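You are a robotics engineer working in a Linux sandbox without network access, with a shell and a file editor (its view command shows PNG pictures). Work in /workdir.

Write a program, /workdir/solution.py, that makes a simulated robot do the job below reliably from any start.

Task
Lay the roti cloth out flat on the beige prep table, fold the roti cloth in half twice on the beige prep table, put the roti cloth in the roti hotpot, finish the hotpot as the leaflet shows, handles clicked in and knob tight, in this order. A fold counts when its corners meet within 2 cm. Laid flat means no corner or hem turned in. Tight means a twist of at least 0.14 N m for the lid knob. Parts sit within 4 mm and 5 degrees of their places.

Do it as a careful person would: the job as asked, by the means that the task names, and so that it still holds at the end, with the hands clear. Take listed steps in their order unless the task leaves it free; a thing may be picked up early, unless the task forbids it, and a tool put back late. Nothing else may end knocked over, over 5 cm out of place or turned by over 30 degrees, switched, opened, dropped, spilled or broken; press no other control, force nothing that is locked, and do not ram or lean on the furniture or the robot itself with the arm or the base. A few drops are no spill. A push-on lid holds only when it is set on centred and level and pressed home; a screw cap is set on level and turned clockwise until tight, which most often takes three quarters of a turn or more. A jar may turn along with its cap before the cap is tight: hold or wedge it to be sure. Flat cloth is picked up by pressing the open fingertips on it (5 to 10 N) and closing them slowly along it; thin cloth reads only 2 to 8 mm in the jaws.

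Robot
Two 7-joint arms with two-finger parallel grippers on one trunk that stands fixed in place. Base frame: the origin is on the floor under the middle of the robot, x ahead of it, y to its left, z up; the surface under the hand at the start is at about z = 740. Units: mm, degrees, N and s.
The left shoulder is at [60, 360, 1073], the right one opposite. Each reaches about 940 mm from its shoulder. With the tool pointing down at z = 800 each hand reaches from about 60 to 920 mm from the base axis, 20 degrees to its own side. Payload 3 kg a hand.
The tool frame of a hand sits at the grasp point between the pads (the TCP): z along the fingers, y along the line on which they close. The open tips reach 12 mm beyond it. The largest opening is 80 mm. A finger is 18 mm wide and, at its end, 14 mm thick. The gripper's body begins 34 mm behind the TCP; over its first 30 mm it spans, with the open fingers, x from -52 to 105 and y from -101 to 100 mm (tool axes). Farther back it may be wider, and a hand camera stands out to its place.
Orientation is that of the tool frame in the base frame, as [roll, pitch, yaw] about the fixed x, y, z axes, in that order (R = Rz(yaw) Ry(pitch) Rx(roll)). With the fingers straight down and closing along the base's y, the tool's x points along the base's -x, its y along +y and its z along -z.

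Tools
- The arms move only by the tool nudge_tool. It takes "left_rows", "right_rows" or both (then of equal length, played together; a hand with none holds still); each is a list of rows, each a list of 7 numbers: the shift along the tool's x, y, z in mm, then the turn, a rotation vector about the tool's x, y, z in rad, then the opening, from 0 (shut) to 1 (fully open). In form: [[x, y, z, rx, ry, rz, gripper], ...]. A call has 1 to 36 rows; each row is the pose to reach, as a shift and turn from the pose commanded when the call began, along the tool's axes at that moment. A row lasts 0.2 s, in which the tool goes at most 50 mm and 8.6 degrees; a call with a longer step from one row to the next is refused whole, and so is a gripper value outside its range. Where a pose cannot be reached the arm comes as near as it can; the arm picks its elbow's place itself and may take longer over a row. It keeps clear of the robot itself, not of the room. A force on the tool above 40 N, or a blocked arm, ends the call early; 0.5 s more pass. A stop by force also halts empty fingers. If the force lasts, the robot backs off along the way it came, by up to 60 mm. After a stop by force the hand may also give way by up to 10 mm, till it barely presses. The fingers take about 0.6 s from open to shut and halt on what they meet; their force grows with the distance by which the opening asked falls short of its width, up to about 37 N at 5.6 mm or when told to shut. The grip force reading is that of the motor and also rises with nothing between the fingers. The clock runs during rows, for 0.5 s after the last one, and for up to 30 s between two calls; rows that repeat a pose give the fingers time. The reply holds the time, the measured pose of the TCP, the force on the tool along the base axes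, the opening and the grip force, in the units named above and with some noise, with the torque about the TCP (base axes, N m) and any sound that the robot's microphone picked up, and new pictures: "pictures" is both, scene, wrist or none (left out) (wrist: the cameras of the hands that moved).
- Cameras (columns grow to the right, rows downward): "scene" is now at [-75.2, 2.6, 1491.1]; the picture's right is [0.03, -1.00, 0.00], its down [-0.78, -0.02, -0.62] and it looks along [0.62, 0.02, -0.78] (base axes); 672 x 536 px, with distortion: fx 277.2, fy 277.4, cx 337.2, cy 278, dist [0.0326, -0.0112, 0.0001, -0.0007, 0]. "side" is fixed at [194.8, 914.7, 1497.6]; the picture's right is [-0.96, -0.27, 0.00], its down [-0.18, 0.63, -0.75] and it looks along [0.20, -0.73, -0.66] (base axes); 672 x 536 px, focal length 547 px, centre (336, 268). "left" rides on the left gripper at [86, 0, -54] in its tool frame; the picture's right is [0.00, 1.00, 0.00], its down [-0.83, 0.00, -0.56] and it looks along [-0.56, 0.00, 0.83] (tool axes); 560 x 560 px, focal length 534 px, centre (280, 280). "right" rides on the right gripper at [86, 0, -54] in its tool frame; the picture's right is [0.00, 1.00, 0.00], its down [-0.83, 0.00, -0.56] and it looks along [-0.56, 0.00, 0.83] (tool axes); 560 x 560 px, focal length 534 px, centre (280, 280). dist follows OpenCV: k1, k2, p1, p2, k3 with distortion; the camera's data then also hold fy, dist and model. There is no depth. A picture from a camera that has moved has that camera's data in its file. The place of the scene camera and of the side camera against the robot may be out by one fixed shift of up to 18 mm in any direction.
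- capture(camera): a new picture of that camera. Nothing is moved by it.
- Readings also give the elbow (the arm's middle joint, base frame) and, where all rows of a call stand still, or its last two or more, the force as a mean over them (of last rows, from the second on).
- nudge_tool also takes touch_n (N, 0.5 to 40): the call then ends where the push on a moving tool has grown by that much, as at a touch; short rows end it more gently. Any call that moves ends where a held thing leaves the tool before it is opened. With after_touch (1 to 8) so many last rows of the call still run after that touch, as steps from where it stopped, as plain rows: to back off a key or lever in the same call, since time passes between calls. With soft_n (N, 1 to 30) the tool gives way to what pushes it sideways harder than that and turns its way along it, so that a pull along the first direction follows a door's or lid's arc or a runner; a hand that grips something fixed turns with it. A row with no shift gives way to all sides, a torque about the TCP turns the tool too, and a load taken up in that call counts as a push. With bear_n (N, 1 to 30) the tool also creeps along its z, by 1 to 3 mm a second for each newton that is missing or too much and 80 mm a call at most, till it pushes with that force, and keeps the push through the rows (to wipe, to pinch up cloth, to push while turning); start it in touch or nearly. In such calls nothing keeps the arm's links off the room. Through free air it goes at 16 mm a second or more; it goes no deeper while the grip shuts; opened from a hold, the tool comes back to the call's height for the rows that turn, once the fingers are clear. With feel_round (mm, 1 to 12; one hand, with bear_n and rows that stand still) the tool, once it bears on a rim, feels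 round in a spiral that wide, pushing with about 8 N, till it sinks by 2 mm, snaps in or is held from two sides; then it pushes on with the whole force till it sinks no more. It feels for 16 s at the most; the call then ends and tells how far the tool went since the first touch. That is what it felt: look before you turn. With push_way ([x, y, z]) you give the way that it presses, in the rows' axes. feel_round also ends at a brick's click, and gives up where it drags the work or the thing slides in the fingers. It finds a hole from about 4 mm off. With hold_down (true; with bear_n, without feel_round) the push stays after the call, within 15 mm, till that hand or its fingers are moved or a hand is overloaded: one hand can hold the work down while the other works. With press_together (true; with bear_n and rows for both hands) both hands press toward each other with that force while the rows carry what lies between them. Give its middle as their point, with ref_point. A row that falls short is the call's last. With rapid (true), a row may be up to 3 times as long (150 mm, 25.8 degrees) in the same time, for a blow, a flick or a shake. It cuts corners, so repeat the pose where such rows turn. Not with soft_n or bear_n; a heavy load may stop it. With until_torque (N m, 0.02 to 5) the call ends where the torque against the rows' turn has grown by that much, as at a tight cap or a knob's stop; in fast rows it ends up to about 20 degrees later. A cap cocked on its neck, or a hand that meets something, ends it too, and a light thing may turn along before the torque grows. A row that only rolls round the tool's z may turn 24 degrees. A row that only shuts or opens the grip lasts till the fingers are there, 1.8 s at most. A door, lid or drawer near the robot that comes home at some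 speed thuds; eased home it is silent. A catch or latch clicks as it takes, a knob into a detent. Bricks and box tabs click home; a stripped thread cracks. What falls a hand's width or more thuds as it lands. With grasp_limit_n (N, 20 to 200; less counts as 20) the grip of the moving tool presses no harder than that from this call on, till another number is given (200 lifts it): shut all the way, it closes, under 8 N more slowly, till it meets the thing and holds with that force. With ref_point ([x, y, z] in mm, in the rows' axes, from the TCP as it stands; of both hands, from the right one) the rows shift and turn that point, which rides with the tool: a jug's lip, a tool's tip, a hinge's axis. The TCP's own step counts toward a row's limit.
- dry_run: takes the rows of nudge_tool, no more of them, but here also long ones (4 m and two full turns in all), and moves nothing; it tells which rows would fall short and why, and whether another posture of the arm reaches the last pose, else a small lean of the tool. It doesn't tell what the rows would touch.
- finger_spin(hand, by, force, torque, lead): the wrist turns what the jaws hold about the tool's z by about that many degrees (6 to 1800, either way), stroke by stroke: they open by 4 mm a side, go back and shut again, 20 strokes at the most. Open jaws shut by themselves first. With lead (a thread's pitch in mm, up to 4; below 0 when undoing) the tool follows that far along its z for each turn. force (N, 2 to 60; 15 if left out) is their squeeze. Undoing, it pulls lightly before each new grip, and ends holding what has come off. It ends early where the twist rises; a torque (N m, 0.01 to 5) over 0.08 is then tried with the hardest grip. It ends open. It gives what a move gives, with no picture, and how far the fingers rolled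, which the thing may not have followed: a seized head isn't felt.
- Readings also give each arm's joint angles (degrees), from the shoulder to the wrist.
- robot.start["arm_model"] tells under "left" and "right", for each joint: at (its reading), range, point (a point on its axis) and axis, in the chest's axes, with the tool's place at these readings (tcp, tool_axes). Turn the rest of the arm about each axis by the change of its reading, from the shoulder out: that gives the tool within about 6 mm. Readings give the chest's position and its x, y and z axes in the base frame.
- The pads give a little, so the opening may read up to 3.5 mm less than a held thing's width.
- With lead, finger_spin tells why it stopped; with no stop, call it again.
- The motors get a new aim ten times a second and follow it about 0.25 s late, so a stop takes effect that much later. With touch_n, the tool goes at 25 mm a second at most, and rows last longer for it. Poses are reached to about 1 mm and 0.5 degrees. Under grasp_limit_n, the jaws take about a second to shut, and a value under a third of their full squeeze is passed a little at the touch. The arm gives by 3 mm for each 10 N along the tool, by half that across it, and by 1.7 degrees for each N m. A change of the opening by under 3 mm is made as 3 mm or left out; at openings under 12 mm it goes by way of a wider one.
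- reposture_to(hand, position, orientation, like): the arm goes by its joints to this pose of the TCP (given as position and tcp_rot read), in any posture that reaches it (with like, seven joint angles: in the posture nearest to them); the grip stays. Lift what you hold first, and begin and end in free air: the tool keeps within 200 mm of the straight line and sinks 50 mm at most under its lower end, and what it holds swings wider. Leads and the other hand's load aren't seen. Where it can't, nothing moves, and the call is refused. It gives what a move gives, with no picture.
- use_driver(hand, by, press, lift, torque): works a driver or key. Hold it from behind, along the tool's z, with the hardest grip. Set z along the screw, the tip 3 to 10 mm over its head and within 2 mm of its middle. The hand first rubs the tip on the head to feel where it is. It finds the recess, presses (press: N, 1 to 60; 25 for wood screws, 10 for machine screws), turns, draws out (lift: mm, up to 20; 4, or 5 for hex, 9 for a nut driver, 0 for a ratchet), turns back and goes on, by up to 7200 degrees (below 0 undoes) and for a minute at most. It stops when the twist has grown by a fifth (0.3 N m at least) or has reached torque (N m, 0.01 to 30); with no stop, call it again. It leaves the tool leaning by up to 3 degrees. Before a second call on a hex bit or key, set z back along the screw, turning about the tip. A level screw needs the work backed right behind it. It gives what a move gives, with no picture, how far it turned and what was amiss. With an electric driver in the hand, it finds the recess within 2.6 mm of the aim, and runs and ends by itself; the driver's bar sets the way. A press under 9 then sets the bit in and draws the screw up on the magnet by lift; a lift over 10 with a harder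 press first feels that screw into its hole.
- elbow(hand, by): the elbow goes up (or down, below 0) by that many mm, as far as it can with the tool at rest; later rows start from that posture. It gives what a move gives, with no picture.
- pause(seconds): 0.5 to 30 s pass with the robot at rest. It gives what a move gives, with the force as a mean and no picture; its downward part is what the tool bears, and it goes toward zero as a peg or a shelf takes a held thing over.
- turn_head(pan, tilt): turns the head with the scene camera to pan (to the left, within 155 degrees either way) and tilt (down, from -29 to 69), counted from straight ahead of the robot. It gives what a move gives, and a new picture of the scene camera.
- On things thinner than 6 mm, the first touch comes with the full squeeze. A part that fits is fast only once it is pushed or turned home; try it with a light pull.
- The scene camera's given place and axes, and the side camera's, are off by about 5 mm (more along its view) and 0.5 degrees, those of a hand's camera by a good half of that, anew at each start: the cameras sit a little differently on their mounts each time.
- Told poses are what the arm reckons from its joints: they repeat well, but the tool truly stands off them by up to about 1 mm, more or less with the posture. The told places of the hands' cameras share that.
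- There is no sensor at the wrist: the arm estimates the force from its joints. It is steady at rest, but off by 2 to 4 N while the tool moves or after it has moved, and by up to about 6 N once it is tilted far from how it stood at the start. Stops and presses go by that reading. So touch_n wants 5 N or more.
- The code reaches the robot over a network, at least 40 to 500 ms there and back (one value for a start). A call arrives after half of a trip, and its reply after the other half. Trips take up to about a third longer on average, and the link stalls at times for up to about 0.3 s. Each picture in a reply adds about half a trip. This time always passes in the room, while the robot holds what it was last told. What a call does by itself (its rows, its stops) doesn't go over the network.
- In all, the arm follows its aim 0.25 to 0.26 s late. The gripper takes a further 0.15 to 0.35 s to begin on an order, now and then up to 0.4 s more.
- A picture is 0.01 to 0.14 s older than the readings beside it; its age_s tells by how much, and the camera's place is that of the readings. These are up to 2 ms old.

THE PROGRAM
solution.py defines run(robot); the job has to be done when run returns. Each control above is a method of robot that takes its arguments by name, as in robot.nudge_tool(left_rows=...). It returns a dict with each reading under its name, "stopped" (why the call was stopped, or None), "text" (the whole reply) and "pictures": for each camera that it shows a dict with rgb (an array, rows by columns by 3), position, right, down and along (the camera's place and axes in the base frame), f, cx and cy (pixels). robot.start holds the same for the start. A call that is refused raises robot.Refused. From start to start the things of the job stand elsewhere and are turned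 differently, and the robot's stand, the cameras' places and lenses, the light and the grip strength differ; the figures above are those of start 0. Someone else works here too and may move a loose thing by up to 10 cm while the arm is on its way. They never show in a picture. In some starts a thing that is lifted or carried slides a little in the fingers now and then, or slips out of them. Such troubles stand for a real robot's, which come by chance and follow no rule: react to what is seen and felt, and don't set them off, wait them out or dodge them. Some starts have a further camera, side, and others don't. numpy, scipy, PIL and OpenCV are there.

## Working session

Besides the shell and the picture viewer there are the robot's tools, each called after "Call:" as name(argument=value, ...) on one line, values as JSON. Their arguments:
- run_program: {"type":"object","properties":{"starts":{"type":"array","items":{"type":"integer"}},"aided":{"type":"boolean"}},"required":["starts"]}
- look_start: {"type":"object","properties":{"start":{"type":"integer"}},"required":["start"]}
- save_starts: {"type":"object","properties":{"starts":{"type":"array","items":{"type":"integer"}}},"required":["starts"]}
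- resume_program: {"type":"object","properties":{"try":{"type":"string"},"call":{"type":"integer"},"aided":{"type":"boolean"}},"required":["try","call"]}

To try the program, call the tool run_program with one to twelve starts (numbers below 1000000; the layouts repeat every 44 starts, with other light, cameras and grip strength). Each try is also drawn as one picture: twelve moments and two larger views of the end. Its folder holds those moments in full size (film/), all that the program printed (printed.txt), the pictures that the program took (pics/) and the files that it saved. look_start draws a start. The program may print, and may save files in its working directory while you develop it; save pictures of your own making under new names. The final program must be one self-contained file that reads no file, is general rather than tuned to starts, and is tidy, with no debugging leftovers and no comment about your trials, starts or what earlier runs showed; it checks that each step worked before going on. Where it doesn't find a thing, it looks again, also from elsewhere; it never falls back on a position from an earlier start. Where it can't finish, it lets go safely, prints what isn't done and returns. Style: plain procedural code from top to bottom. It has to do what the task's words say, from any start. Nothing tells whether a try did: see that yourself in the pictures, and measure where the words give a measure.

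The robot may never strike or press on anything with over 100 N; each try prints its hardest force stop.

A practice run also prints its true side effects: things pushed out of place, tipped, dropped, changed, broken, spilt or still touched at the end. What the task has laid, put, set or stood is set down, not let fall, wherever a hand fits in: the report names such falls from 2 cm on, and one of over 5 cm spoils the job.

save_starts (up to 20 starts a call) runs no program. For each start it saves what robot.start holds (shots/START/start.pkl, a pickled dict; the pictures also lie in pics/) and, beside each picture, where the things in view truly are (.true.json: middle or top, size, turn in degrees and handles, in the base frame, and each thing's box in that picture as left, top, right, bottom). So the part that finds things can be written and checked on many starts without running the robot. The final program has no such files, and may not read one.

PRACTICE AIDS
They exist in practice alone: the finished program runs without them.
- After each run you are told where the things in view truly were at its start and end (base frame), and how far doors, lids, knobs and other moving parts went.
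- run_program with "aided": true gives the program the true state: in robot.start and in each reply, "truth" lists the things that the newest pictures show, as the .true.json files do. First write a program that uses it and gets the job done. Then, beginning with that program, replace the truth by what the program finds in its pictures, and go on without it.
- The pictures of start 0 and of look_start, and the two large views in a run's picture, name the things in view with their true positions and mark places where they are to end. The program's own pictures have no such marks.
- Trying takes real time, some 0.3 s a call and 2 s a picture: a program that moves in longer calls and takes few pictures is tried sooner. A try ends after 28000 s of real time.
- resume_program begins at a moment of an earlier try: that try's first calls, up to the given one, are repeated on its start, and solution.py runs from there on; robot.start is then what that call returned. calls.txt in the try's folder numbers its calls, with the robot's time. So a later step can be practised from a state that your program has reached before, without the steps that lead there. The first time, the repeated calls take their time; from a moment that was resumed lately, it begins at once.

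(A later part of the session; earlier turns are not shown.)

```bash
cd /workdir; cat src/head.py src/arm.py
```

```text
"""Spread the roti cloth, fold it twice, lay it in the hotpot and finish the hotpot.

Lengths are in mm and angles in degrees, in the base frame. A pose is [x, y, z, yaw, tilt, roll]
of the TCP; with the three angles at 0 the fingers point down, close along y and have their camera at -x.
"""
import itertools
from collections import namedtuple

import cv2
import numpy as np
from scipy import ndimage, optimize
from scipy.spatial.distance import cdist
from scipy.spatial.transform import Rotation

HANDS = ("left", "right")
SHOULDER = {"left": np.array([60.0, 360.0, 1073.0]), "right": np.array([60.0, -360.0, 1073.0])}
SIDE_OF = {"left": 1, "right": -1}
FINGERS_DOWN = np.diag([-1.0, 1.0, -1.0])
TIP, REACH = 12.0, 698.0
CAMERA_AT = np.array([86.0, 0.0, -54.0])
CAMERA_TILT = 34.2
LOOK_FROM = {"left": 470.0, "right": 360.0}
BODY = np.array([[x, y, -34] for x in (-22, 22) for y in range(-101, 102, 25)]
                + [[-52, y, -48] for y in (-40, 0, 40)]
                + [[x, y, -45] for x in (55, 80, 105) for y in (-22, 22)]
                + [[55 * np.cos(a), 55 * np.sin(a), z] for a in np.arange(8) * np.pi / 4 for z in (-110, -170, -230)])
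PLAN = 640

TABLE = 740.0
SIDE = 275.0
CHECK = SIDE / 16
SCOOP_LEAN, OVERHANG = 58.0, 22.0
SPREADING_MOVES = 30

POT_RADIUS, STEEL_RADIUS, POT_FLOOR, POT_RIM = 132.0, 127.4, 752.0, 810.0
SOCKET_RADIUS, SOCKET_TOP, TRAY_FLOOR, SLOT_TOP = 149.0, 790.0, 745.0, 760.0
HANDLE_HEIGHT, FITTED_HANDLE_TOP, KNOB_HEIGHT, SET_KNOB_TOP = 62.0, 844.0, 29.0, 862.5
STUD_TOP, SEATED_STUD_TOP = 776.0, 839.0
RING_RADIUS, RING_BELOW_STUD = 106.8, 20.0
HANGS = {"handle": 68, "lid": 59, "knob": 46}
ANY_TURN = (0, 30, -30, 60, -60, 90)
LEANS = ((0, 0), (15, 0), (-15, 0), (30, 0), (-28, 0), (45, 0), (0, 15), (0, -15))

# A grasp: depths of the TCP under the part's top, finger gap before and after, gaps that tell of a hold,
# yaws counted from the part's heading, and the TCP's distance aside from the part's middle.
Grasp = namedtuple("Grasp", "depths before after holds turns aside", defaults=((0,), 0))
GRASPS = {"handle": [Grasp((6,), 36, 0, (8, 20)), Grasp((6,), 80, 0, (63, 69), (90,)), Grasp((-4,), 36, 0, (8, 20))],
          "lid": [Grasp((-3,), 25, 0, (2.8, 9), ANY_TURN)],
          "knob": [Grasp((5.5,), 54, 0, (27, 38), ANY_TURN)],
          "askew handle": [Grasp((-6, 8, 24), 44, 0, (8, 20))],
          "flat handle": [Grasp((0, 20), 0, 40, (16, 34), (0, 12, -12)), Grasp((-1,), 46, 0, (5, 24), (90, 0, 180, *range(-150, 180, 30)), 30)],
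          "fallen knob": [Grasp((0, 8), 62, 0, (24.5, 38), ANY_TURN)]}
TILTED_GRASPS = {"flat handle": Grasp((0,), 80, 0, (63, 69), aside=12), "fallen knob": Grasp((0,), 56, 0, (24.5, 38))}
TRUE_WIDTH = {"handle": 11.5, "lid": 5.3, "knob": 35.0}

now = {}
grip = {}
world = {"tint": {hand: np.zeros(3) for hand in HANDS}, "camera error": {hand: np.zeros(3) for hand in HANDS},
         "leaflet": np.zeros((0, 2)), "pot": {"centre": np.array([550.0, 0.0]), "sockets": 0.0},
         "cloth faces": 0.0, "level in pot": POT_FLOOR + 7, "fitted handles": np.zeros((0, 2))}


class GiveUp(Exception):
    pass


# ---------------------------------------------------------------- geometry

def unit(vector):
    return np.asarray(vector, float) / max(np.linalg.norm(vector), 1e-9)


def heading(vector):
    return float(np.degrees(np.arctan2(vector[1], vector[0])))


def toward(angle):
    return np.array([np.cos(np.radians(angle)), np.sin(np.radians(angle))])


def turned(vector, angle):
    return vector[0] * toward(angle) + vector[1] * toward(angle + 90)


def wrap(angle, period=360.0):
    return (angle + period / 2) % period - period / 2


def axes(pose):
    return Rotation.from_euler("ZYX", pose[3:6], degrees=True).as_matrix() @ FINGERS_DOWN


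def bearing(hand, place):
    return heading(np.asarray(place[:2]) - SHOULDER[hand][:2])


def middle_yaw(hand, place):
    """The yaw at which the wrist has as much room to turn one way as the other."""
    return bearing(hand, place) - 45 * SIDE_OF[hand]


def make_pose(hand, place, z, yaw, tilt=0.0, roll=0.0):
    middle = middle_yaw(hand, place)
    return np.array([place[0], place[1], z, middle + wrap(yaw - middle), tilt, roll])


def tip_pose(hand, place, height, yaw, tilt=0.0, roll=0.0):
    """The pose that has the fingertips at this place, so high above the table."""
    pose = make_pose(hand, place, TABLE + height + 7 * abs(np.sin(np.radians(tilt))), yaw, tilt, roll)
    pose[:3] -= TIP * axes(pose)[:, 2]
    return pose


def pose_from(hand, place, matrix):
    return make_pose(hand, place, place[2], *Rotation.from_matrix(matrix @ FINGERS_DOWN).as_euler("ZYX", degrees=True))


def pose_of(hand):
    return pose_from(hand, now[hand + "_position"], Rotation.from_euler("xyz", now[hand + "_tcp_rot"], degrees=True).as_matrix())


def shifted(pose, x=0.0, y=0.0, z=0.0, yaw=0.0):
    return pose + np.array([x, y, z, yaw, 0, 0])


def at_least(pose, z):
    return shifted(pose, z=max(z - pose[2], 0))


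def stretch_of(hand, pose):
    """How far the wrist is from the shoulder."""
    fingers = axes(pose)[:, 2]
    wrist = pose[:3] - 207 * fingers - SHOULDER[hand]
    along = wrist @ fingers
    return np.hypot(np.linalg.norm(wrist - along * fingers) - 88, along)


def within_reach(hand, pose):
    return 255 < stretch_of(hand, pose) < REACH and abs(pose[3] - middle_yaw(hand, pose)) < 152


def leaning(hand, place, height, yaw):
    """A tip pose, leaned toward the shoulder or away from it as far as the reach calls for."""
    way = toward(bearing(hand, place) - yaw) * np.sign(500 - np.linalg.norm(place - SHOULDER[hand][:2]))
    for lean in range(0, 52, 2):
        pose = tip_pose(hand, place, height, yaw, lean * way[0], -lean * way[1])
        if 272 < stretch_of(hand, pose) < REACH - 2:
            break
    return pose


def body_of(pose):
    return pose[:3] + BODY @ axes(pose).T


def has_room(hand, pose, gap=80):
    """Whether the arm reaches the pose with its hand clear of the table, the pot and the leaflet."""
    fingers = pose[:3] + np.array([[0, y * (gap / 2 + 5), TIP] for y in (-1, -0.5, 0, 0.5, 1)]) @ axes(pose).T
    body = body_of(pose)
    points = np.vstack([body, fingers])
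    radial, lateral = np.abs(turned_all(points[:, :2] - world["pot"]["centre"], -world["pot"]["sockets"])).T
    in_wall = (np.abs(np.hypot(radial, lateral) - POT_RADIUS + 2) < 16) & (points[:, 2] < POT_RIM + 8)
    socket_top = np.where((cdist(points[:, :2], world["fitted handles"]) < 70).any(axis=1), FITTED_HANDLE_TOP + 5, SOCKET_TOP)
    in_socket = (np.abs(radial - SOCKET_RADIUS) < 21) & (lateral < 46) & (points[:, 2] < socket_top + 3)
    past_foot = points[:, None, 0] - 0.55 * (points[:, None, 2] - TABLE) - world["leaflet"][:, 0]
    in_leaflet = (past_foot > -14) & (np.abs(points[:, None, 1] - world["leaflet"][:, 1]) < 25)
    return within_reach(hand, pose) and body[:, 2].min() > TABLE + 8 and not (in_wall.any() or in_socket.any() or in_leaflet.any())


def turned_all(points, angle):
    return points @ np.array([toward(angle), toward(angle + 90)])


# ---------------------------------------------------------------- moving the arms

def gap_of(hand):
    return now[hand + "_finger_gap"]


def play(robot, tracks, gaps=None, **options):
    """Play a pose a row for each hand, with a finger gap a row if given. Tells whether nothing stopped it."""
    count = len(next(iter(tracks.values())))
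    base = {hand: pose_of(hand) for hand in tracks}
    for first in range(0, count, 36):
        rows = {}
        for hand, track in tracks.items():
            frame, rows[hand + "_rows"] = axes(base[hand]), []
            for index in range(first, min(first + 36, count)):
                grip[hand] = grip[hand] if gaps is None else gaps[index]
                shift = frame.T @ (track[index][:3] - base[hand][:3])
                turn = Rotation.from_matrix(frame.T @ axes(track[index])).as_rotvec()
                rows[hand + "_rows"].append([*map(float, shift), *map(float, turn), float(grip[hand]) / 80])
            base[hand] = track[index]
        now.update(robot.nudge_tool(**rows, **options))
        if now["stopped"]:
            return False
    return True


def move(robot, paths, step=45.0, hold=0, gap=None, **options):
    """Move the hands together through their waypoints. Tells whether they arrived."""
    paths = {hand: np.vstack([pose_of(hand), path]) for hand, path in paths.items()}
    legs = np.max([np.maximum(np.linalg.norm(np.diff(path[:, :3], axis=0), axis=1) / step,
                              np.abs(np.diff(path[:, 3:], axis=0)).sum(axis=1) / 8.2) for path in paths.values()], axis=0)
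    marks = np.concatenate([[0], np.cumsum(np.ceil(legs + 1e-6))])
    ticks = np.concatenate([np.arange(1, marks[-1]), [marks[-1] - 0.25] * int(legs[-1] > 1), [marks[-1]] * (1 + hold)])
    tracks = {hand: np.column_stack([np.interp(ticks, marks, column) for column in path.T]) for hand, path in paths.items()}
    free = play(robot, tracks, None if gap is None else [gap] * len(ticks), **options)
    misses = [pose_of(hand) - path[-1] for hand, path in paths.items()]
    return free and all(np.linalg.norm(miss[:3]) < 12 and np.abs(wrap(miss[3:])).max() < 5 for miss in misses)


def rise(robot, hands, by):
    return move(robot, {hand: [shifted(pose_of(hand), z=by)] for hand in hands})


def repose(robot, hand, pose):
    """Go to a pose by the joints, with the elbow over the line from the shoulder to the hand."""
    swing = -SIDE_OF[hand] * bearing(hand, pose)
    orientation = Rotation.from_matrix(axes(pose)).as_euler("xyz", degrees=True)
    try:
        now.update(robot.reposture_to(hand=hand, position=pose[:3].tolist(), orientation=orientation.tolist(),
                                      like=[swing, 0, 0, 120, 0, 60, swing + SIDE_OF[hand] * float(pose[3])]))
    except robot.Refused:
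        return False
    return True


def go_high(robot, hand, pose, gap=None):
    """Go up clear of the things and on to a pose high over the table, and end with the elbow up."""
    for _ in range(3):
        arrived = move(robot, {hand: [at_least(pose_of(hand), 890), pose]}, gap=gap)
        joints = now[hand + "_joint angles"]
        if arrived and abs(joints[2]) < 50 and abs(joints[4]) < 90:
            return True
        if pose_of(hand)[2] > 870 and repose(robot, hand, pose) or arrived:
            return True
    return False


def park(robot, hand):
    go_high(robot, hand, make_pose(hand, [400, 560 * SIDE_OF[hand]], 1020, -90 * SIDE_OF[hand]))


def descend(robot, poses, gap):
    """Bring the hands down on these poses from straight above."""
    above = {hand: [at_least(pose_of(hand), 800), at_least(pose, min(pose_of(hand)[2], 885)), shifted(pose, z=10)]
             for hand, pose in poses.items()}
    return move(robot, above, gap=gap) and move(robot, {hand: [pose] for hand, pose in poses.items()})


def set_gap(robot, hand, gap):
    play(robot, {hand: [pose_of(hand)] * 2}, [gap] * 2)
    return gap_of(hand)


# ---------------------------------------------------------------- looking

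def glance(robot, hand, aim):
    """A picture from where the hand is, with the camera's error of mounting and its colour cast taken out."""
    now.update(robot.capture(camera=hand))
    picture, error = now["pictures"][hand], world["camera error"][hand]
    view = {name: np.array(picture[name], float) for name in ("position", "right", "down", "along", "f", "cx", "cy")}
    view.update(aim=aim, yaw=pose_of(hand)[3], planes=colour_planes(picture["rgb"]))
    view["position"] -= [*turned(error, view["yaw"]), error[2]]
    view["planes"] -= world["tint"][hand]
    view["clear"] = np.ones(view["planes"].shape[:2], np.uint8)
    for finger in (-1, 1):
        column = int(view["cx"] + finger * (2.6 * gap_of(hand) + 35))
        cv2.rectangle(view["clear"], (column - 80, 412), (column + 80, 560), 0, -1)
    return view


def look(robot, hand, place, z, turn=None):
    """A picture straight down on a place at the level z."""
    if turn is None:
        turn = np.interp(np.linalg.norm(place - SHOULDER[hand][:2]), [350, 620], [85, 175])
    pose = make_pose(hand, place, z + LOOK_FROM[hand], bearing(hand, place) - turn * SIDE_OF[hand], CAMERA_TILT)
    pose[:3] -= axes(pose) @ CAMERA_AT
    go_high(robot, hand, pose, gap=80 if grip[hand] else 0)
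    return glance(robot, hand, place)


def measure_tint(robot, hand, place):
    world["tint"][hand] += table_tint(look(robot, hand, np.asarray(place, float), TABLE + 30)["planes"])


def locate(robot, hand, name, finder, likely, z, within=12.0):
    """Find a thing and look straight down on it. The search begins at the likely place and spreads over the table."""
    grid = [np.array([x, y]) for x in (400.0, 620.0) for y in SIDE_OF[hand] * np.arange(-100.0, 750, 200)]
    for place in [np.asarray(likely, float)] + sorted(grid, key=lambda spot: np.linalg.norm(spot - likely)):
        for _ in range(4):
            found = finder(look(robot, hand, place, z))
            if found is None:
                break
            if np.linalg.norm(found["centre"] - place) < (within if found.get("whole", True) else 20):
                return found
            place = found["centre"]
        else:
            return found
    raise GiveUp(f"the {name} is not to be seen")


def calibrate(robot, hand, finder, place, z):
    """Find how far the camera sits off sideways, from one thing seen with the hand turned both ways."""
    for turns in ((-70, 100), (-20, 150)):
        views = [look(robot, hand, place, z, turn) for turn in turns]
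        seen = [finder(view) for view in views]
        if all(seen):
            frames = [np.column_stack([toward(view["yaw"]), toward(view["yaw"] + 90)]) for view in views]
            error = np.linalg.solve(frames[0] - frames[1], seen[0]["centre"] - seen[1]["centre"])
            if np.linalg.norm(error) < 15:
                world["camera error"][hand][:2] += error
                return seen[0]["centre"] - frames[0] @ error
    raise GiveUp(f"the {hand} camera can't be checked")


def locate_pot(robot, hand):
    """Find the pot anew; the size of its rim in the picture corrects the camera's height."""
    world["pot"] = locate(robot, hand, "hotpot", find_pot, world["pot"]["centre"], POT_RIM, within=25)
    world["camera error"][hand][2] += LOOK_FROM[hand] * (1 - STEEL_RADIUS / world["pot"]["radius"])
    return world["pot"]
```

```bash
cd /workdir; cat src/see.py
```

```text
# ---------------------------------------------------------------- pictures

def colour_planes(rgb):
    """Log green over red, log blue over green and log brightness."""
    logs = np.log(cv2.GaussianBlur(rgb.astype(np.float32), (0, 0), 0.9) + 4)
    return np.dstack([logs[..., 1] - logs[..., 0], logs[..., 2] - logs[..., 1], logs.mean(axis=2)])


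def table_tint(planes):
    """The commonest colour of the brighter half of a picture."""
    bright = planes[planes[..., 2] > np.median(planes[..., 2])]
    counts = np.histogram2d(bright[:, 0], bright[:, 1], bins=120, range=[[-0.3, 0.3]] * 2)[0]
    peak = np.unravel_index(cv2.GaussianBlur(counts, (0, 0), 2).argmax(), counts.shape)
    return np.array([peak[0] * 0.005 - 0.2975, peak[1] * 0.005 - 0.2975, 0.0])


def plan_of(view, z):
    """The picture laid onto the level z, one pixel a millimetre, columns along x and rows along y."""
    origin = view["position"][:2] + view["along"][:2] * (z - view["position"][2]) / view["along"][2] - PLAN / 2
    x, y = np.meshgrid(origin[0] + np.arange(PLAN), origin[1] + np.arange(PLAN))
    rays = np.dstack([x, y, np.full_like(x, z)]) - view["position"]
    column = (view["cx"] - 0.5 + view["f"] * (rays @ view["right"]) / (rays @ view["along"])).astype(np.float32)
    row = (view["cy"] - 0.5 + view["f"] * (rays @ view["down"]) / (rays @ view["along"])).astype(np.float32)
    green, blue, light = cv2.split(cv2.remap(view["planes"], column, row, cv2.INTER_LINEAR))
    seen = cv2.remap(view["clear"], column, row, cv2.INTER_NEAREST) > 0
    return {"origin": origin, "x": x, "y": y, "green": green, "blue": blue, "light": light, "seen": seen}


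def sample(image, plan, points):
    at = np.asarray(points) - plan["origin"]
    return ndimage.map_coordinates(np.asarray(image, np.float32), [at[..., 1], at[..., 0]], order=1)


def disc(radius):
    return cv2.getStructuringElement(cv2.MORPH_ELLIPSE, (2 * radius + 1, 2 * radius + 1))


def grown(mask, radius):
    change = cv2.dilate if radius > 0 else cv2.erode
    return change(mask.astype(np.uint8), disc(abs(radius))) > 0


def largest(mask):
    labels, count = ndimage.label(mask)
    return labels == 1 + np.bincount(labels.ravel())[1:].argmax() if count else mask


def outline_of(mask, plan):
    contour = max(cv2.findContours(mask.astype(np.uint8), cv2.RETR_EXTERNAL, cv2.CHAIN_APPROX_NONE)[0], key=len)
    points = contour[:, 0] + plan["origin"]
    lengths = np.concatenate([[0], np.cumsum(np.linalg.norm(np.diff(points, axis=0), axis=1))])
    steps = np.arange(0, lengths[-1], 1.0)
    even = np.column_stack([np.interp(steps, lengths, column) for column in points.T])
    return ndimage.gaussian_filter1d(even[::-1], 1.5, axis=0, mode="wrap")


def bare_table(plan):
    return plan["seen"] & (np.abs(plan["green"] + plan["blue"]) < 0.045) & (np.abs(plan["green"]) < 0.04)


def redness(plan, full=0.3):
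    return (plan["seen"] * (plan["blue"] > -0.1) * np.clip(-plan["green"] / full, 0, 1)).astype(np.float32)


# ---------------------------------------------------------------- finding the things

def find_table_corner(view):
    """Where the table's front edge meets its left edge."""
    plan = plan_of(view, TABLE)
    smooth = ndimage.gaussian_gradient_magnitude(plan["light"], 1.5) < 0.035
    table = ndimage.binary_fill_holes(grown(largest(grown(bare_table(plan) & smooth, -3)), 5))
    corner, light, seen = [], np.exp(plan["light"]), grown(plan["seen"], -12)
    for axis, way in ((0, lambda image: image), (1, lambda image: image.T[:, ::-1])):
        first = way(table).argmax(axis=1)
        lines = np.flatnonzero(way(table).any(axis=1) & way(seen)[np.arange(PLAN), first])
        if len(lines) < 60:
            return None
        edge = int(np.median(first[lines]))
        lines = lines[np.abs(first[lines] - edge) < 5]
        if len(lines) < 50:
            return None
        rises = np.diff(np.median(way(light)[lines, edge - 7:edge + 8], axis=0)).clip(0) ** 2
        edge += rises @ (np.arange(14) - 6.5) / rises.sum()
        corner.append(plan["origin"][axis] + (PLAN - 1 - edge if axis else edge))
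    return {"centre": np.array(corner)}


def ring_kernel(inner, outer):
    radius = np.hypot(*np.mgrid[-150:151, -150:151])
    ring = ((radius >= inner) & (radius <= outer)).astype(np.float32)
    return ring / ring.sum()


def fit_circle(plan, image, centre, radii):
    """The circle along the steepest rise of the image outward, and the share of rays that agree with it."""
    ways = np.array([toward(angle) for angle in range(0, 360, 3)])
    steps = np.arange(radii[0], radii[1], 0.25)
    rays = centre + steps[None, :, None] * ways[:, None]
    rises = ndimage.gaussian_filter1d(sample(image, plan, rays), 3, axis=1, order=1)
    good = (sample(plan["seen"], plan, rays).min(axis=1) > 0.99) & (rises.max(axis=1) > 0.3 * np.median(rises.max(axis=1)))
    points = rays[np.arange(len(ways)), rises.argmax(axis=1)][good]
    if len(points) < 30:
        return centre, 0.0, 0.0
    fit = optimize.least_squares(lambda c: np.linalg.norm(points - c[:2], axis=1) - c[2],
                                 [*centre, np.median(np.linalg.norm(points - centre, axis=1))], loss="cauchy", f_scale=0.6)
    return fit.x[:2], fit.x[2], (np.abs(fit.fun) < 1.5).sum() / len(ways)


def best_match(plan, image, kernel):
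    _, score, _, at = cv2.minMaxLoc(cv2.filter2D(image, -1, kernel, borderType=cv2.BORDER_CONSTANT))
    return score, plan["origin"] + at


def find_pot(view):
    """The middle of the open pot's rim and the heading of its sockets."""
    plan = plan_of(view, POT_RIM)
    score, centre = best_match(plan, redness(plan), ring_kernel(127, 132) - ring_kernel(105, 122))
    centre, radius, share = fit_circle(plan, -plan["green"], centre, (117, 134))
    if score < 0.2 or share < 0.25 or abs(radius - STEEL_RADIUS) > 5:
        return None
    plan = plan_of(view, SOCKET_TOP)
    angles = np.arange(0, 180, 0.25)
    block = np.array([[side * r, t] for side in (-1, 1) for r in (152, 156, 158.5) for t in range(-32, 33, 2)])
    beside = np.array([[side * r, t] for side in (-1, 1) for r in (152, 156, 158.5) for t in (-40, -38, -36, 36, 38, 40)])
    red = cv2.GaussianBlur(redness(plan, 0.4), (0, 0), 1.0)
    inside, outside = (sample(red, plan, centre + np.array([turned_all(part, a) for a in angles])).mean(axis=1)
                       for part in (block, beside))
    return {"centre": centre, "sockets": angles[(inside - 0.5 * outside).argmax()], "radius": radius}


def fit_ring(cameras, rays):
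    """The lid whose cream ring these rays graze: the top of its stud and its upward normal."""
    def misses(lid):
        normal = unit([*lid[3:], 1])
        points = cameras + rays * (((lid[:3] - cameras) @ normal) / (rays @ normal))[:, None]
        return np.append(np.linalg.norm(points - lid[:3], axis=1) - RING_RADIUS, 200 * lid[3:])

    fit = optimize.least_squares(misses, [*(cameras + rays).mean(axis=0), 0, 0], loss="soft_l1", f_scale=0.5, x_scale=[1, 1, 1, 0.01, 0.01])
    normal = unit([*fit.x[3:], 1])
    stud = fit.x[:3] + RING_BELOW_STUD * normal
    if np.median(np.abs(fit.fun)) > 2.5 or not TABLE < stud[2] < TABLE + 170:
        return None
    return {"kind": "lid", "centre": stud[:2], "top": stud[2], "heading": 0.0, "normal": normal, "cameras": cameras, "rays": rays}


def find_lid(view):
    """The lid, by the edge of the red disc inside its ring. One view tells its tilt only roughly."""
    plan = plan_of(view, POT_RIM)
    red = ndimage.binary_fill_holes(largest(grown(plan["seen"] & (plan["green"] < -0.25) & (plan["blue"] > -0.15), -2)))
    if red.sum() < 12000:
        return None
    edge = outline_of(grown(red, 2), plan)[::4]
    edge = edge[sample(grown(plan["seen"], -6), plan, edge) > 0.99]
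    cameras = np.tile(view["position"], (len(edge), 1))
    return fit_ring(cameras, np.insert(edge, 2, POT_RIM, axis=1) - cameras) if len(edge) > 50 else None


def find_tray(view):
    plan = plan_of(view, TABLE + 8)
    tray = largest(grown(grown(plan["seen"] & (plan["green"] < -0.08) & (plan["blue"] < -0.17), -2), 4))
    if tray.sum() < 4000:
        return None
    outline = cv2.boxPoints(cv2.minAreaRect(cv2.findNonZero(tray.astype(np.uint8)))) + plan["origin"].astype(np.float32)
    return {"centre": outline.mean(axis=0), "outline": outline}


def cream_plan(view, height):
    """A plan at this height over the table. Its contrast tells how much brighter a cream spot is than the cream round it."""
    plan = plan_of(view, TABLE + height)
    cream = plan["seen"] & (np.hypot(plan["green"], plan["blue"] + 0.025) < 0.07) & (plan["x"] > world["front"] - 30)
    total, share = (cv2.GaussianBlur(image.astype(np.float32), (0, 0), 18) for image in (cream * plan["light"], cream))
    return {**plan, "contrast": np.where(cream, plan["light"] - total / np.maximum(share, 1e-3), -1.0)}


def seen_at(view, place, level, z):
    """Where a thing at the level z stands that a plan at another level shows at this place, and its scale."""
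    camera = view["position"]
    scale = (camera[2] - z) / (camera[2] - level)
    return camera[:2] + scale * (place - camera[:2]), scale


def ground_at(place, tray_level):
    """The level on which a part rests: in the pot, on the tray or on the table."""
    if np.linalg.norm(place - world["pot"]["centre"]) < POT_RADIUS:
        return world["level in pot"]
    return tray_level if cv2.pointPolygonTest(world["tray"]["outline"], tuple(map(float, place)), False) > 0 else TABLE


def cream_patches(view, height, groove=0):
    """Boxes round the cream patches above each of many levels of contrast, taken as tops of parts of this height.
    Grooves of that half width are bridged. A patch's bulge leads from the middle of its box to its middle of area.
    Fitted handles are left out."""
    plan, patches = cream_plan(view, height), []
    contrast = cv2.morphologyEx(plan["contrast"], cv2.MORPH_CLOSE, disc(groove))
    sockets = world["pot"]["centre"] + SOCKET_RADIUS * np.outer([1, -1], toward(world["pot"]["sockets"]))
    for level in np.arange(-0.4, 0.5, 0.02):
        mask = grown(grown(contrast > level, -1), 1).astype(np.uint8)
        for contour in cv2.findContours(mask, cv2.RETR_LIST, cv2.CHAIN_APPROX_SIMPLE)[0]:
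            area, (at, size, angle) = -cv2.contourArea(contour, True), cv2.minAreaRect(contour)
            place = plan["origin"] + at
            if 400 < area < 3000 and cdist([seen_at(view, place, TABLE + height, FITTED_HANDLE_TOP)[0]], sockets).min() > 20:
                top, moments = height + ground_at(place, TRAY_FLOOR), cv2.moments(contour)
                centre, scale = seen_at(view, place, TABLE + height, top)
                patches.append({"centre": centre, "top": top, "length": scale * max(size), "width": scale * min(size),
                                "heading": angle + 90 * (size[0] < size[1]), "fill": area / np.prod(size),
                                "bulge": np.array([moments["m10"], moments["m01"]]) / area - at})
    return patches


def nearest_part(view, kind, patches):
    """Of the patches that keep their shape over several levels of contrast, the one nearest to the view's aim."""
    for patch in sorted(patches, key=lambda patch: np.linalg.norm(patch["centre"] - view["aim"])):
        same = [other for other in patches if np.linalg.norm([*(other["centre"] - patch["centre"]), other["length"] - patch["length"]]) < 6]
        if len(same) > 2:
            part = {name: np.mean([other[name] for other in same], axis=0) for name in ("centre", "top", "bulge")}
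            turn = np.mean([wrap(other["heading"] - patch["heading"], 180) for other in same])
            return {**part, "kind": kind, "heading": patch["heading"] + turn}
    return None


def find_flat_handle(view):
    """The opening of a handle that lies flat, found by its outline. It heads toward its top bar."""
    plan, (y, x), matches = cream_plan(view, 18), np.mgrid[-45:46, -45:46], []
    image = np.where(plan["contrast"] == -1, -2, np.clip(plan["contrast"] / 0.12, -1, 1)).astype(np.float32)
    for angle in range(0, 360, 4):
        up, aside = np.moveaxis(turned_all(np.dstack([x, y]), -angle), 2, 0)
        loop = (np.abs(up - 4) < 23.5) & (np.abs(aside) < 34) & ~((np.abs(up) < 15.5) & (np.abs(aside) < 26))
        body = loop | (np.abs(up + 26) < 8) & (np.abs(aside) < 25)
        halo = grown(body, 5) & ~grown(body, 1)
        matches.append((*best_match(plan, image, body / body.sum() - halo / halo.sum()), angle))
    score, place, angle = max(matches, key=lambda match: match[0])
    top = ground_at(place, SLOT_TOP) + 12
    part = {"kind": "flat handle", "centre": seen_at(view, place, TABLE + 18, top)[0], "top": top, "heading": angle}
    return part if score > 1.35 else None


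def find_handle(view):
    """A handle that is not yet in a socket, whether it stands upright, lies flat or is askew."""
    patches = cream_patches(view, HANDLE_HEIGHT)
    upright = [patch for patch in patches if 61 < patch["length"] < 72 and patch["width"] < 17 and patch["fill"] > 0.8]
    askew = [patch for patch in patches if 45 < patch["length"] < 75 and patch["width"] < 45 and patch["fill"] > 0.6
             and np.linalg.norm(patch["centre"] - view["aim"]) < 150]
    return nearest_part(view, "handle", upright) or find_flat_handle(view) or nearest_part(view, "askew handle", askew)


def find_knob(view):
    """The knob. Upright it shows a plain round top; on its side it heads across its groove, toward its wider end."""
    knob = nearest_part(view, "knob", [patch for patch in cream_patches(view, KNOB_HEIGHT, groove=2)
                                       if 24 < patch["width"] and patch["length"] < min(42, patch["width"] + 9) and 0.6 < patch["fill"] < 0.86])
    if knob is None:
        return None
    plan = plan_of(view, knob["top"])
    rows, columns = np.gradient(plan["light"])
    slopes = (columns + 1j * rows)[np.hypot(plan["x"] - knob["centre"][0], plan["y"] - knob["centre"][1]) < 11]
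    if np.std(slopes) > 0.02:
        axis = np.angle(np.sum(slopes ** 2), deg=True) / 2
        return {**knob, "kind": "fallen knob", "heading": axis + 180 * (knob["bulge"] @ toward(axis) < 0)}
    centre, _, share = fit_circle(plan, -plan["light"], knob["centre"], (12, 22))
    return {**knob, "centre": centre if share > 0.6 else knob["centre"], "heading": 0.0}


def leaflet_foot(view):
    """Points along the near edge of what stands behind the cloth and the pot."""
    plan = plan_of(view, TABLE)
    cloth = cloth_mask(plan)[0]
    from_pot = np.hypot(plan["x"] - world["pot"]["centre"][0], plan["y"] - world["pot"]["centre"][1])
    other = plan["seen"] & ~bare_table(plan) & (from_pot > 205)
    if cloth is not None:
        other &= ~grown(cloth, 4)
    other = grown(grown(other & (plan["x"] > world["pot"]["centre"][0] + POT_RADIUS), -4), 4)
    lines = np.flatnonzero(other.any(axis=1))[::8]
    return plan["origin"] + np.column_stack([other.argmax(axis=1)[lines], lines])


def cloth_mask(plan):
    shade = cv2.GaussianBlur(plan["green"] - plan["blue"], (0, 0), 1.0)
    cool = cv2.GaussianBlur(plan["green"] + plan["blue"], (0, 0), 1.2)
    dark = grown(grown(plan["seen"] & (plan["green"] > 0.3) & (shade > 0.4), -1), 1)
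    dark &= largest(grown(dark, 25))
    if dark.sum() < 400:
        return None, None
    bright = plan["seen"] & (plan["light"] - np.median(plan["light"][dark]) > 0.3)
    tinted = (shade > 0.045) & (plan["green"] > 0.05) & (cool > 0.06) & (bright | (plan["seen"] & (shade > 0.2)))
    tinted = dark | (grown(grown(tinted, -2), 2) & grown(dark, 34))
    on_table = ((plan["x"] > world["front"]) & (plan["y"] < world["left edge"])
                & (np.hypot(plan["x"] - world["pot"]["centre"][0], plan["y"] - world["pot"]["centre"][1]) > POT_RADIUS + 10))
    white = (cool > 0.043) & (shade > -0.07) & bright & on_table & grown(tinted, 19)
    mask = ndimage.binary_fill_holes(largest(grown(grown(tinted | white, 1), -4)))
    return grown(mask, 3), tinted


def corner_at(plan, mask, levels, outline, index):
    """A bend of the outline, with a fit that tells how well its shape and checks match a corner of the cloth."""
    hems, anchors, bows = [], [], []
    for sign in (1, -1):
        points = outline[(index + sign * np.arange(6, 32)) % len(outline)]
        hems.append(unit(points[-6:].mean(axis=0) - points[:6].mean(axis=0)))
        anchors.append(points.mean(axis=0))
        bows.append(np.std(points @ turned(hems[-1], 90)))
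    best = {"fit": 0.0, "tip": outline[index], "out": heading(-hems[0] - hems[1]), "kind": None}
    if not 50 < wrap(heading(hems[1]) - heading(hems[0])) < 120:
        return best
    tip = anchors[0] + hems[0] * np.linalg.solve(np.column_stack([hems[0], -hems[1]]), anchors[1] - anchors[0])[0]
    blunt = np.linalg.norm(outline - tip, axis=1).min()
    flaws = 0.04 * max(blunt - 3.5, 0) + 0.15 * max(max(bows) - 0.7, 0)
    cells = np.array([k + part for k in range(3) for part in (0.22, 0.5, 0.78)])
    u, v = np.meshgrid(cells, cells, indexing="ij")
    for short_u, short_v in itertools.product((1.03, 0.95, 0.87), repeat=2):
        points = tip + CHECK * (short_u * u[..., None] * hems[0] + short_v * v[..., None] * hems[1])
        seen, inside = sample(levels, plan, points), sample(mask, plan, points)
        for odd_u, odd_v in itertools.product((0, 1), repeat=2):
            wanted = (u.astype(int) + odd_u) % 2 + (v.astype(int) + odd_v) % 2
            agree = inside * (np.abs(seen - wanted) < 0.5)
            fit = 0.7 * agree[:6, :6].mean() + 0.3 * agree.mean() - flaws
            if fit > best["fit"]:
                best.update(fit=fit, tip=tip, kind=(odd_u, odd_v), blunt=blunt)
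    return best


def find_cloth(view, z=TABLE + 2):
    """The cloth's outline and its bends. A bend's kind tells which of its two hems begin in a green stripe."""
    plan = plan_of(view, z)
    mask, tinted = cloth_mask(plan)
    if mask is None:
        return None
    outline = outline_of(mask, plan)
    ahead, behind = np.roll(outline, -18, axis=0) - outline, outline - np.roll(outline, 18, axis=0)
    bend = wrap(np.degrees(np.arctan2(ahead[:, 1], ahead[:, 0]) - np.arctan2(behind[:, 1], behind[:, 0])))
    bend = ndimage.gaussian_filter1d(bend, 2, mode="wrap")
    peaks = np.flatnonzero((bend >= min(40, bend.max())) & (bend == ndimage.maximum_filter1d(bend, 41, mode="wrap")))
    levels = np.interp(plan["green"] - plan["blue"], [-0.025, 0.08, 0.2, 0.55], [0, 1, 1.2, 2])
    return {"plan": plan, "mask": mask, "tinted": tinted, "levels": levels, "outline": outline, "area": mask.sum() / SIDE ** 2,
            "even": evenness(plan, mask, levels),
            "centre": np.array([plan["x"][mask].mean(), plan["y"][mask].mean()]),
            "whole": not (grown(mask, 4) & ~plan["seen"]).any(),
            "bends": [corner_at(plan, mask, levels, outline, index) for index in peaks]}


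def box_of(cloth):
    """The smallest rectangle round the green of a folded cloth. It faces the way of the side that has the corners,
    and the ends of its middle line are taken level with the ends of that side."""
    middle, size, angle = cv2.minAreaRect(cv2.findNonZero((cloth["tinted"] & cloth["mask"]).astype(np.uint8)))
    quarters = round((world["cloth faces"] - angle) / 90)
    centre, faces = cloth["plan"]["origin"] + middle, angle + 90 * quarters
    across, along = turned_all(cloth["outline"] - centre, -faces).T
    ends = [np.median(along[(np.abs(across - 0.28 * min(size)) < 19) & (side * along > 0)]) for side in (-1, 1)]
    return {"centre": centre, "faces": faces, "width": size[quarters % 2], "length": size[1 - quarters % 2],
            "ends": centre + np.outer(ends, toward(faces + 90))}


def lies_true(cloth, columns, slack=6):
    """Whether the cloth is folded to so many columns of eight checks, with its top layer even from edge to edge."""
    box, (u, v) = box_of(cloth), np.meshgrid(np.arange(columns), np.arange(8))
    cells, wrong = CHECK * np.dstack([u - u.mean(), v - v.mean()]), []
    for shift in itertools.product(range(-slack, slack + 1, 2), repeat=2):
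        seen = sample(cloth["levels"], cloth["plan"], box["centre"] + turned_all(cells + shift, box["faces"] + 90))
        wrong += [(np.abs(seen - (u + odd_u) % 2 - (v + odd_v) % 2) > 0.5).sum() for odd_u, odd_v in itertools.product((0, 1), repeat=2)]
    return min(wrong) < 4 and max(abs(box["length"] - columns * CHECK), abs(box["width"] - 8 * CHECK)) < 2 * slack + 1


def evenness(plan, mask, levels):
    """How truly the checks around each point keep their size and their right angle: about 1 where the cloth is smooth."""
    def around(image):
        return cv2.GaussianBlur((image * mask)[::4, ::4].astype(np.float32), (0, 0), 4.5)

    waves = []
    for angle in range(0, 180, 10):
        phase = np.pi / CHECK * (plan["x"] * toward(angle)[0] + plan["y"] * toward(angle)[1])
        waves.append(np.hypot(*(around((levels - 1) * part(phase)) for part in (np.cos, np.sin))))
    even = np.pi * np.minimum(waves[:9], waves[9:]).max(axis=0) / np.maximum(around(mask), 0.6)
    return cv2.resize(even, (PLAN, PLAN)) * mask


def best_square(cloth):
    """The middle and the heading of the full-sized square that runs along the most of the cloth's outline."""
    squares = []
    for angle in np.arange(0, 90, 1.5):
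        points = turned_all(cloth["outline"], -angle)
        low, high = np.percentile(points, [2, 98], axis=0)
        for middle in itertools.product(*zip(low + SIDE / 2 - 1, high - SIDE / 2 + 1)):
            off = np.abs(points - middle).max(axis=1) - SIDE / 2
            squares.append((np.exp(-(off / 4) ** 2).sum(), turned(middle, angle), angle))
    return max(squares, key=lambda square: square[0])[1:]
```

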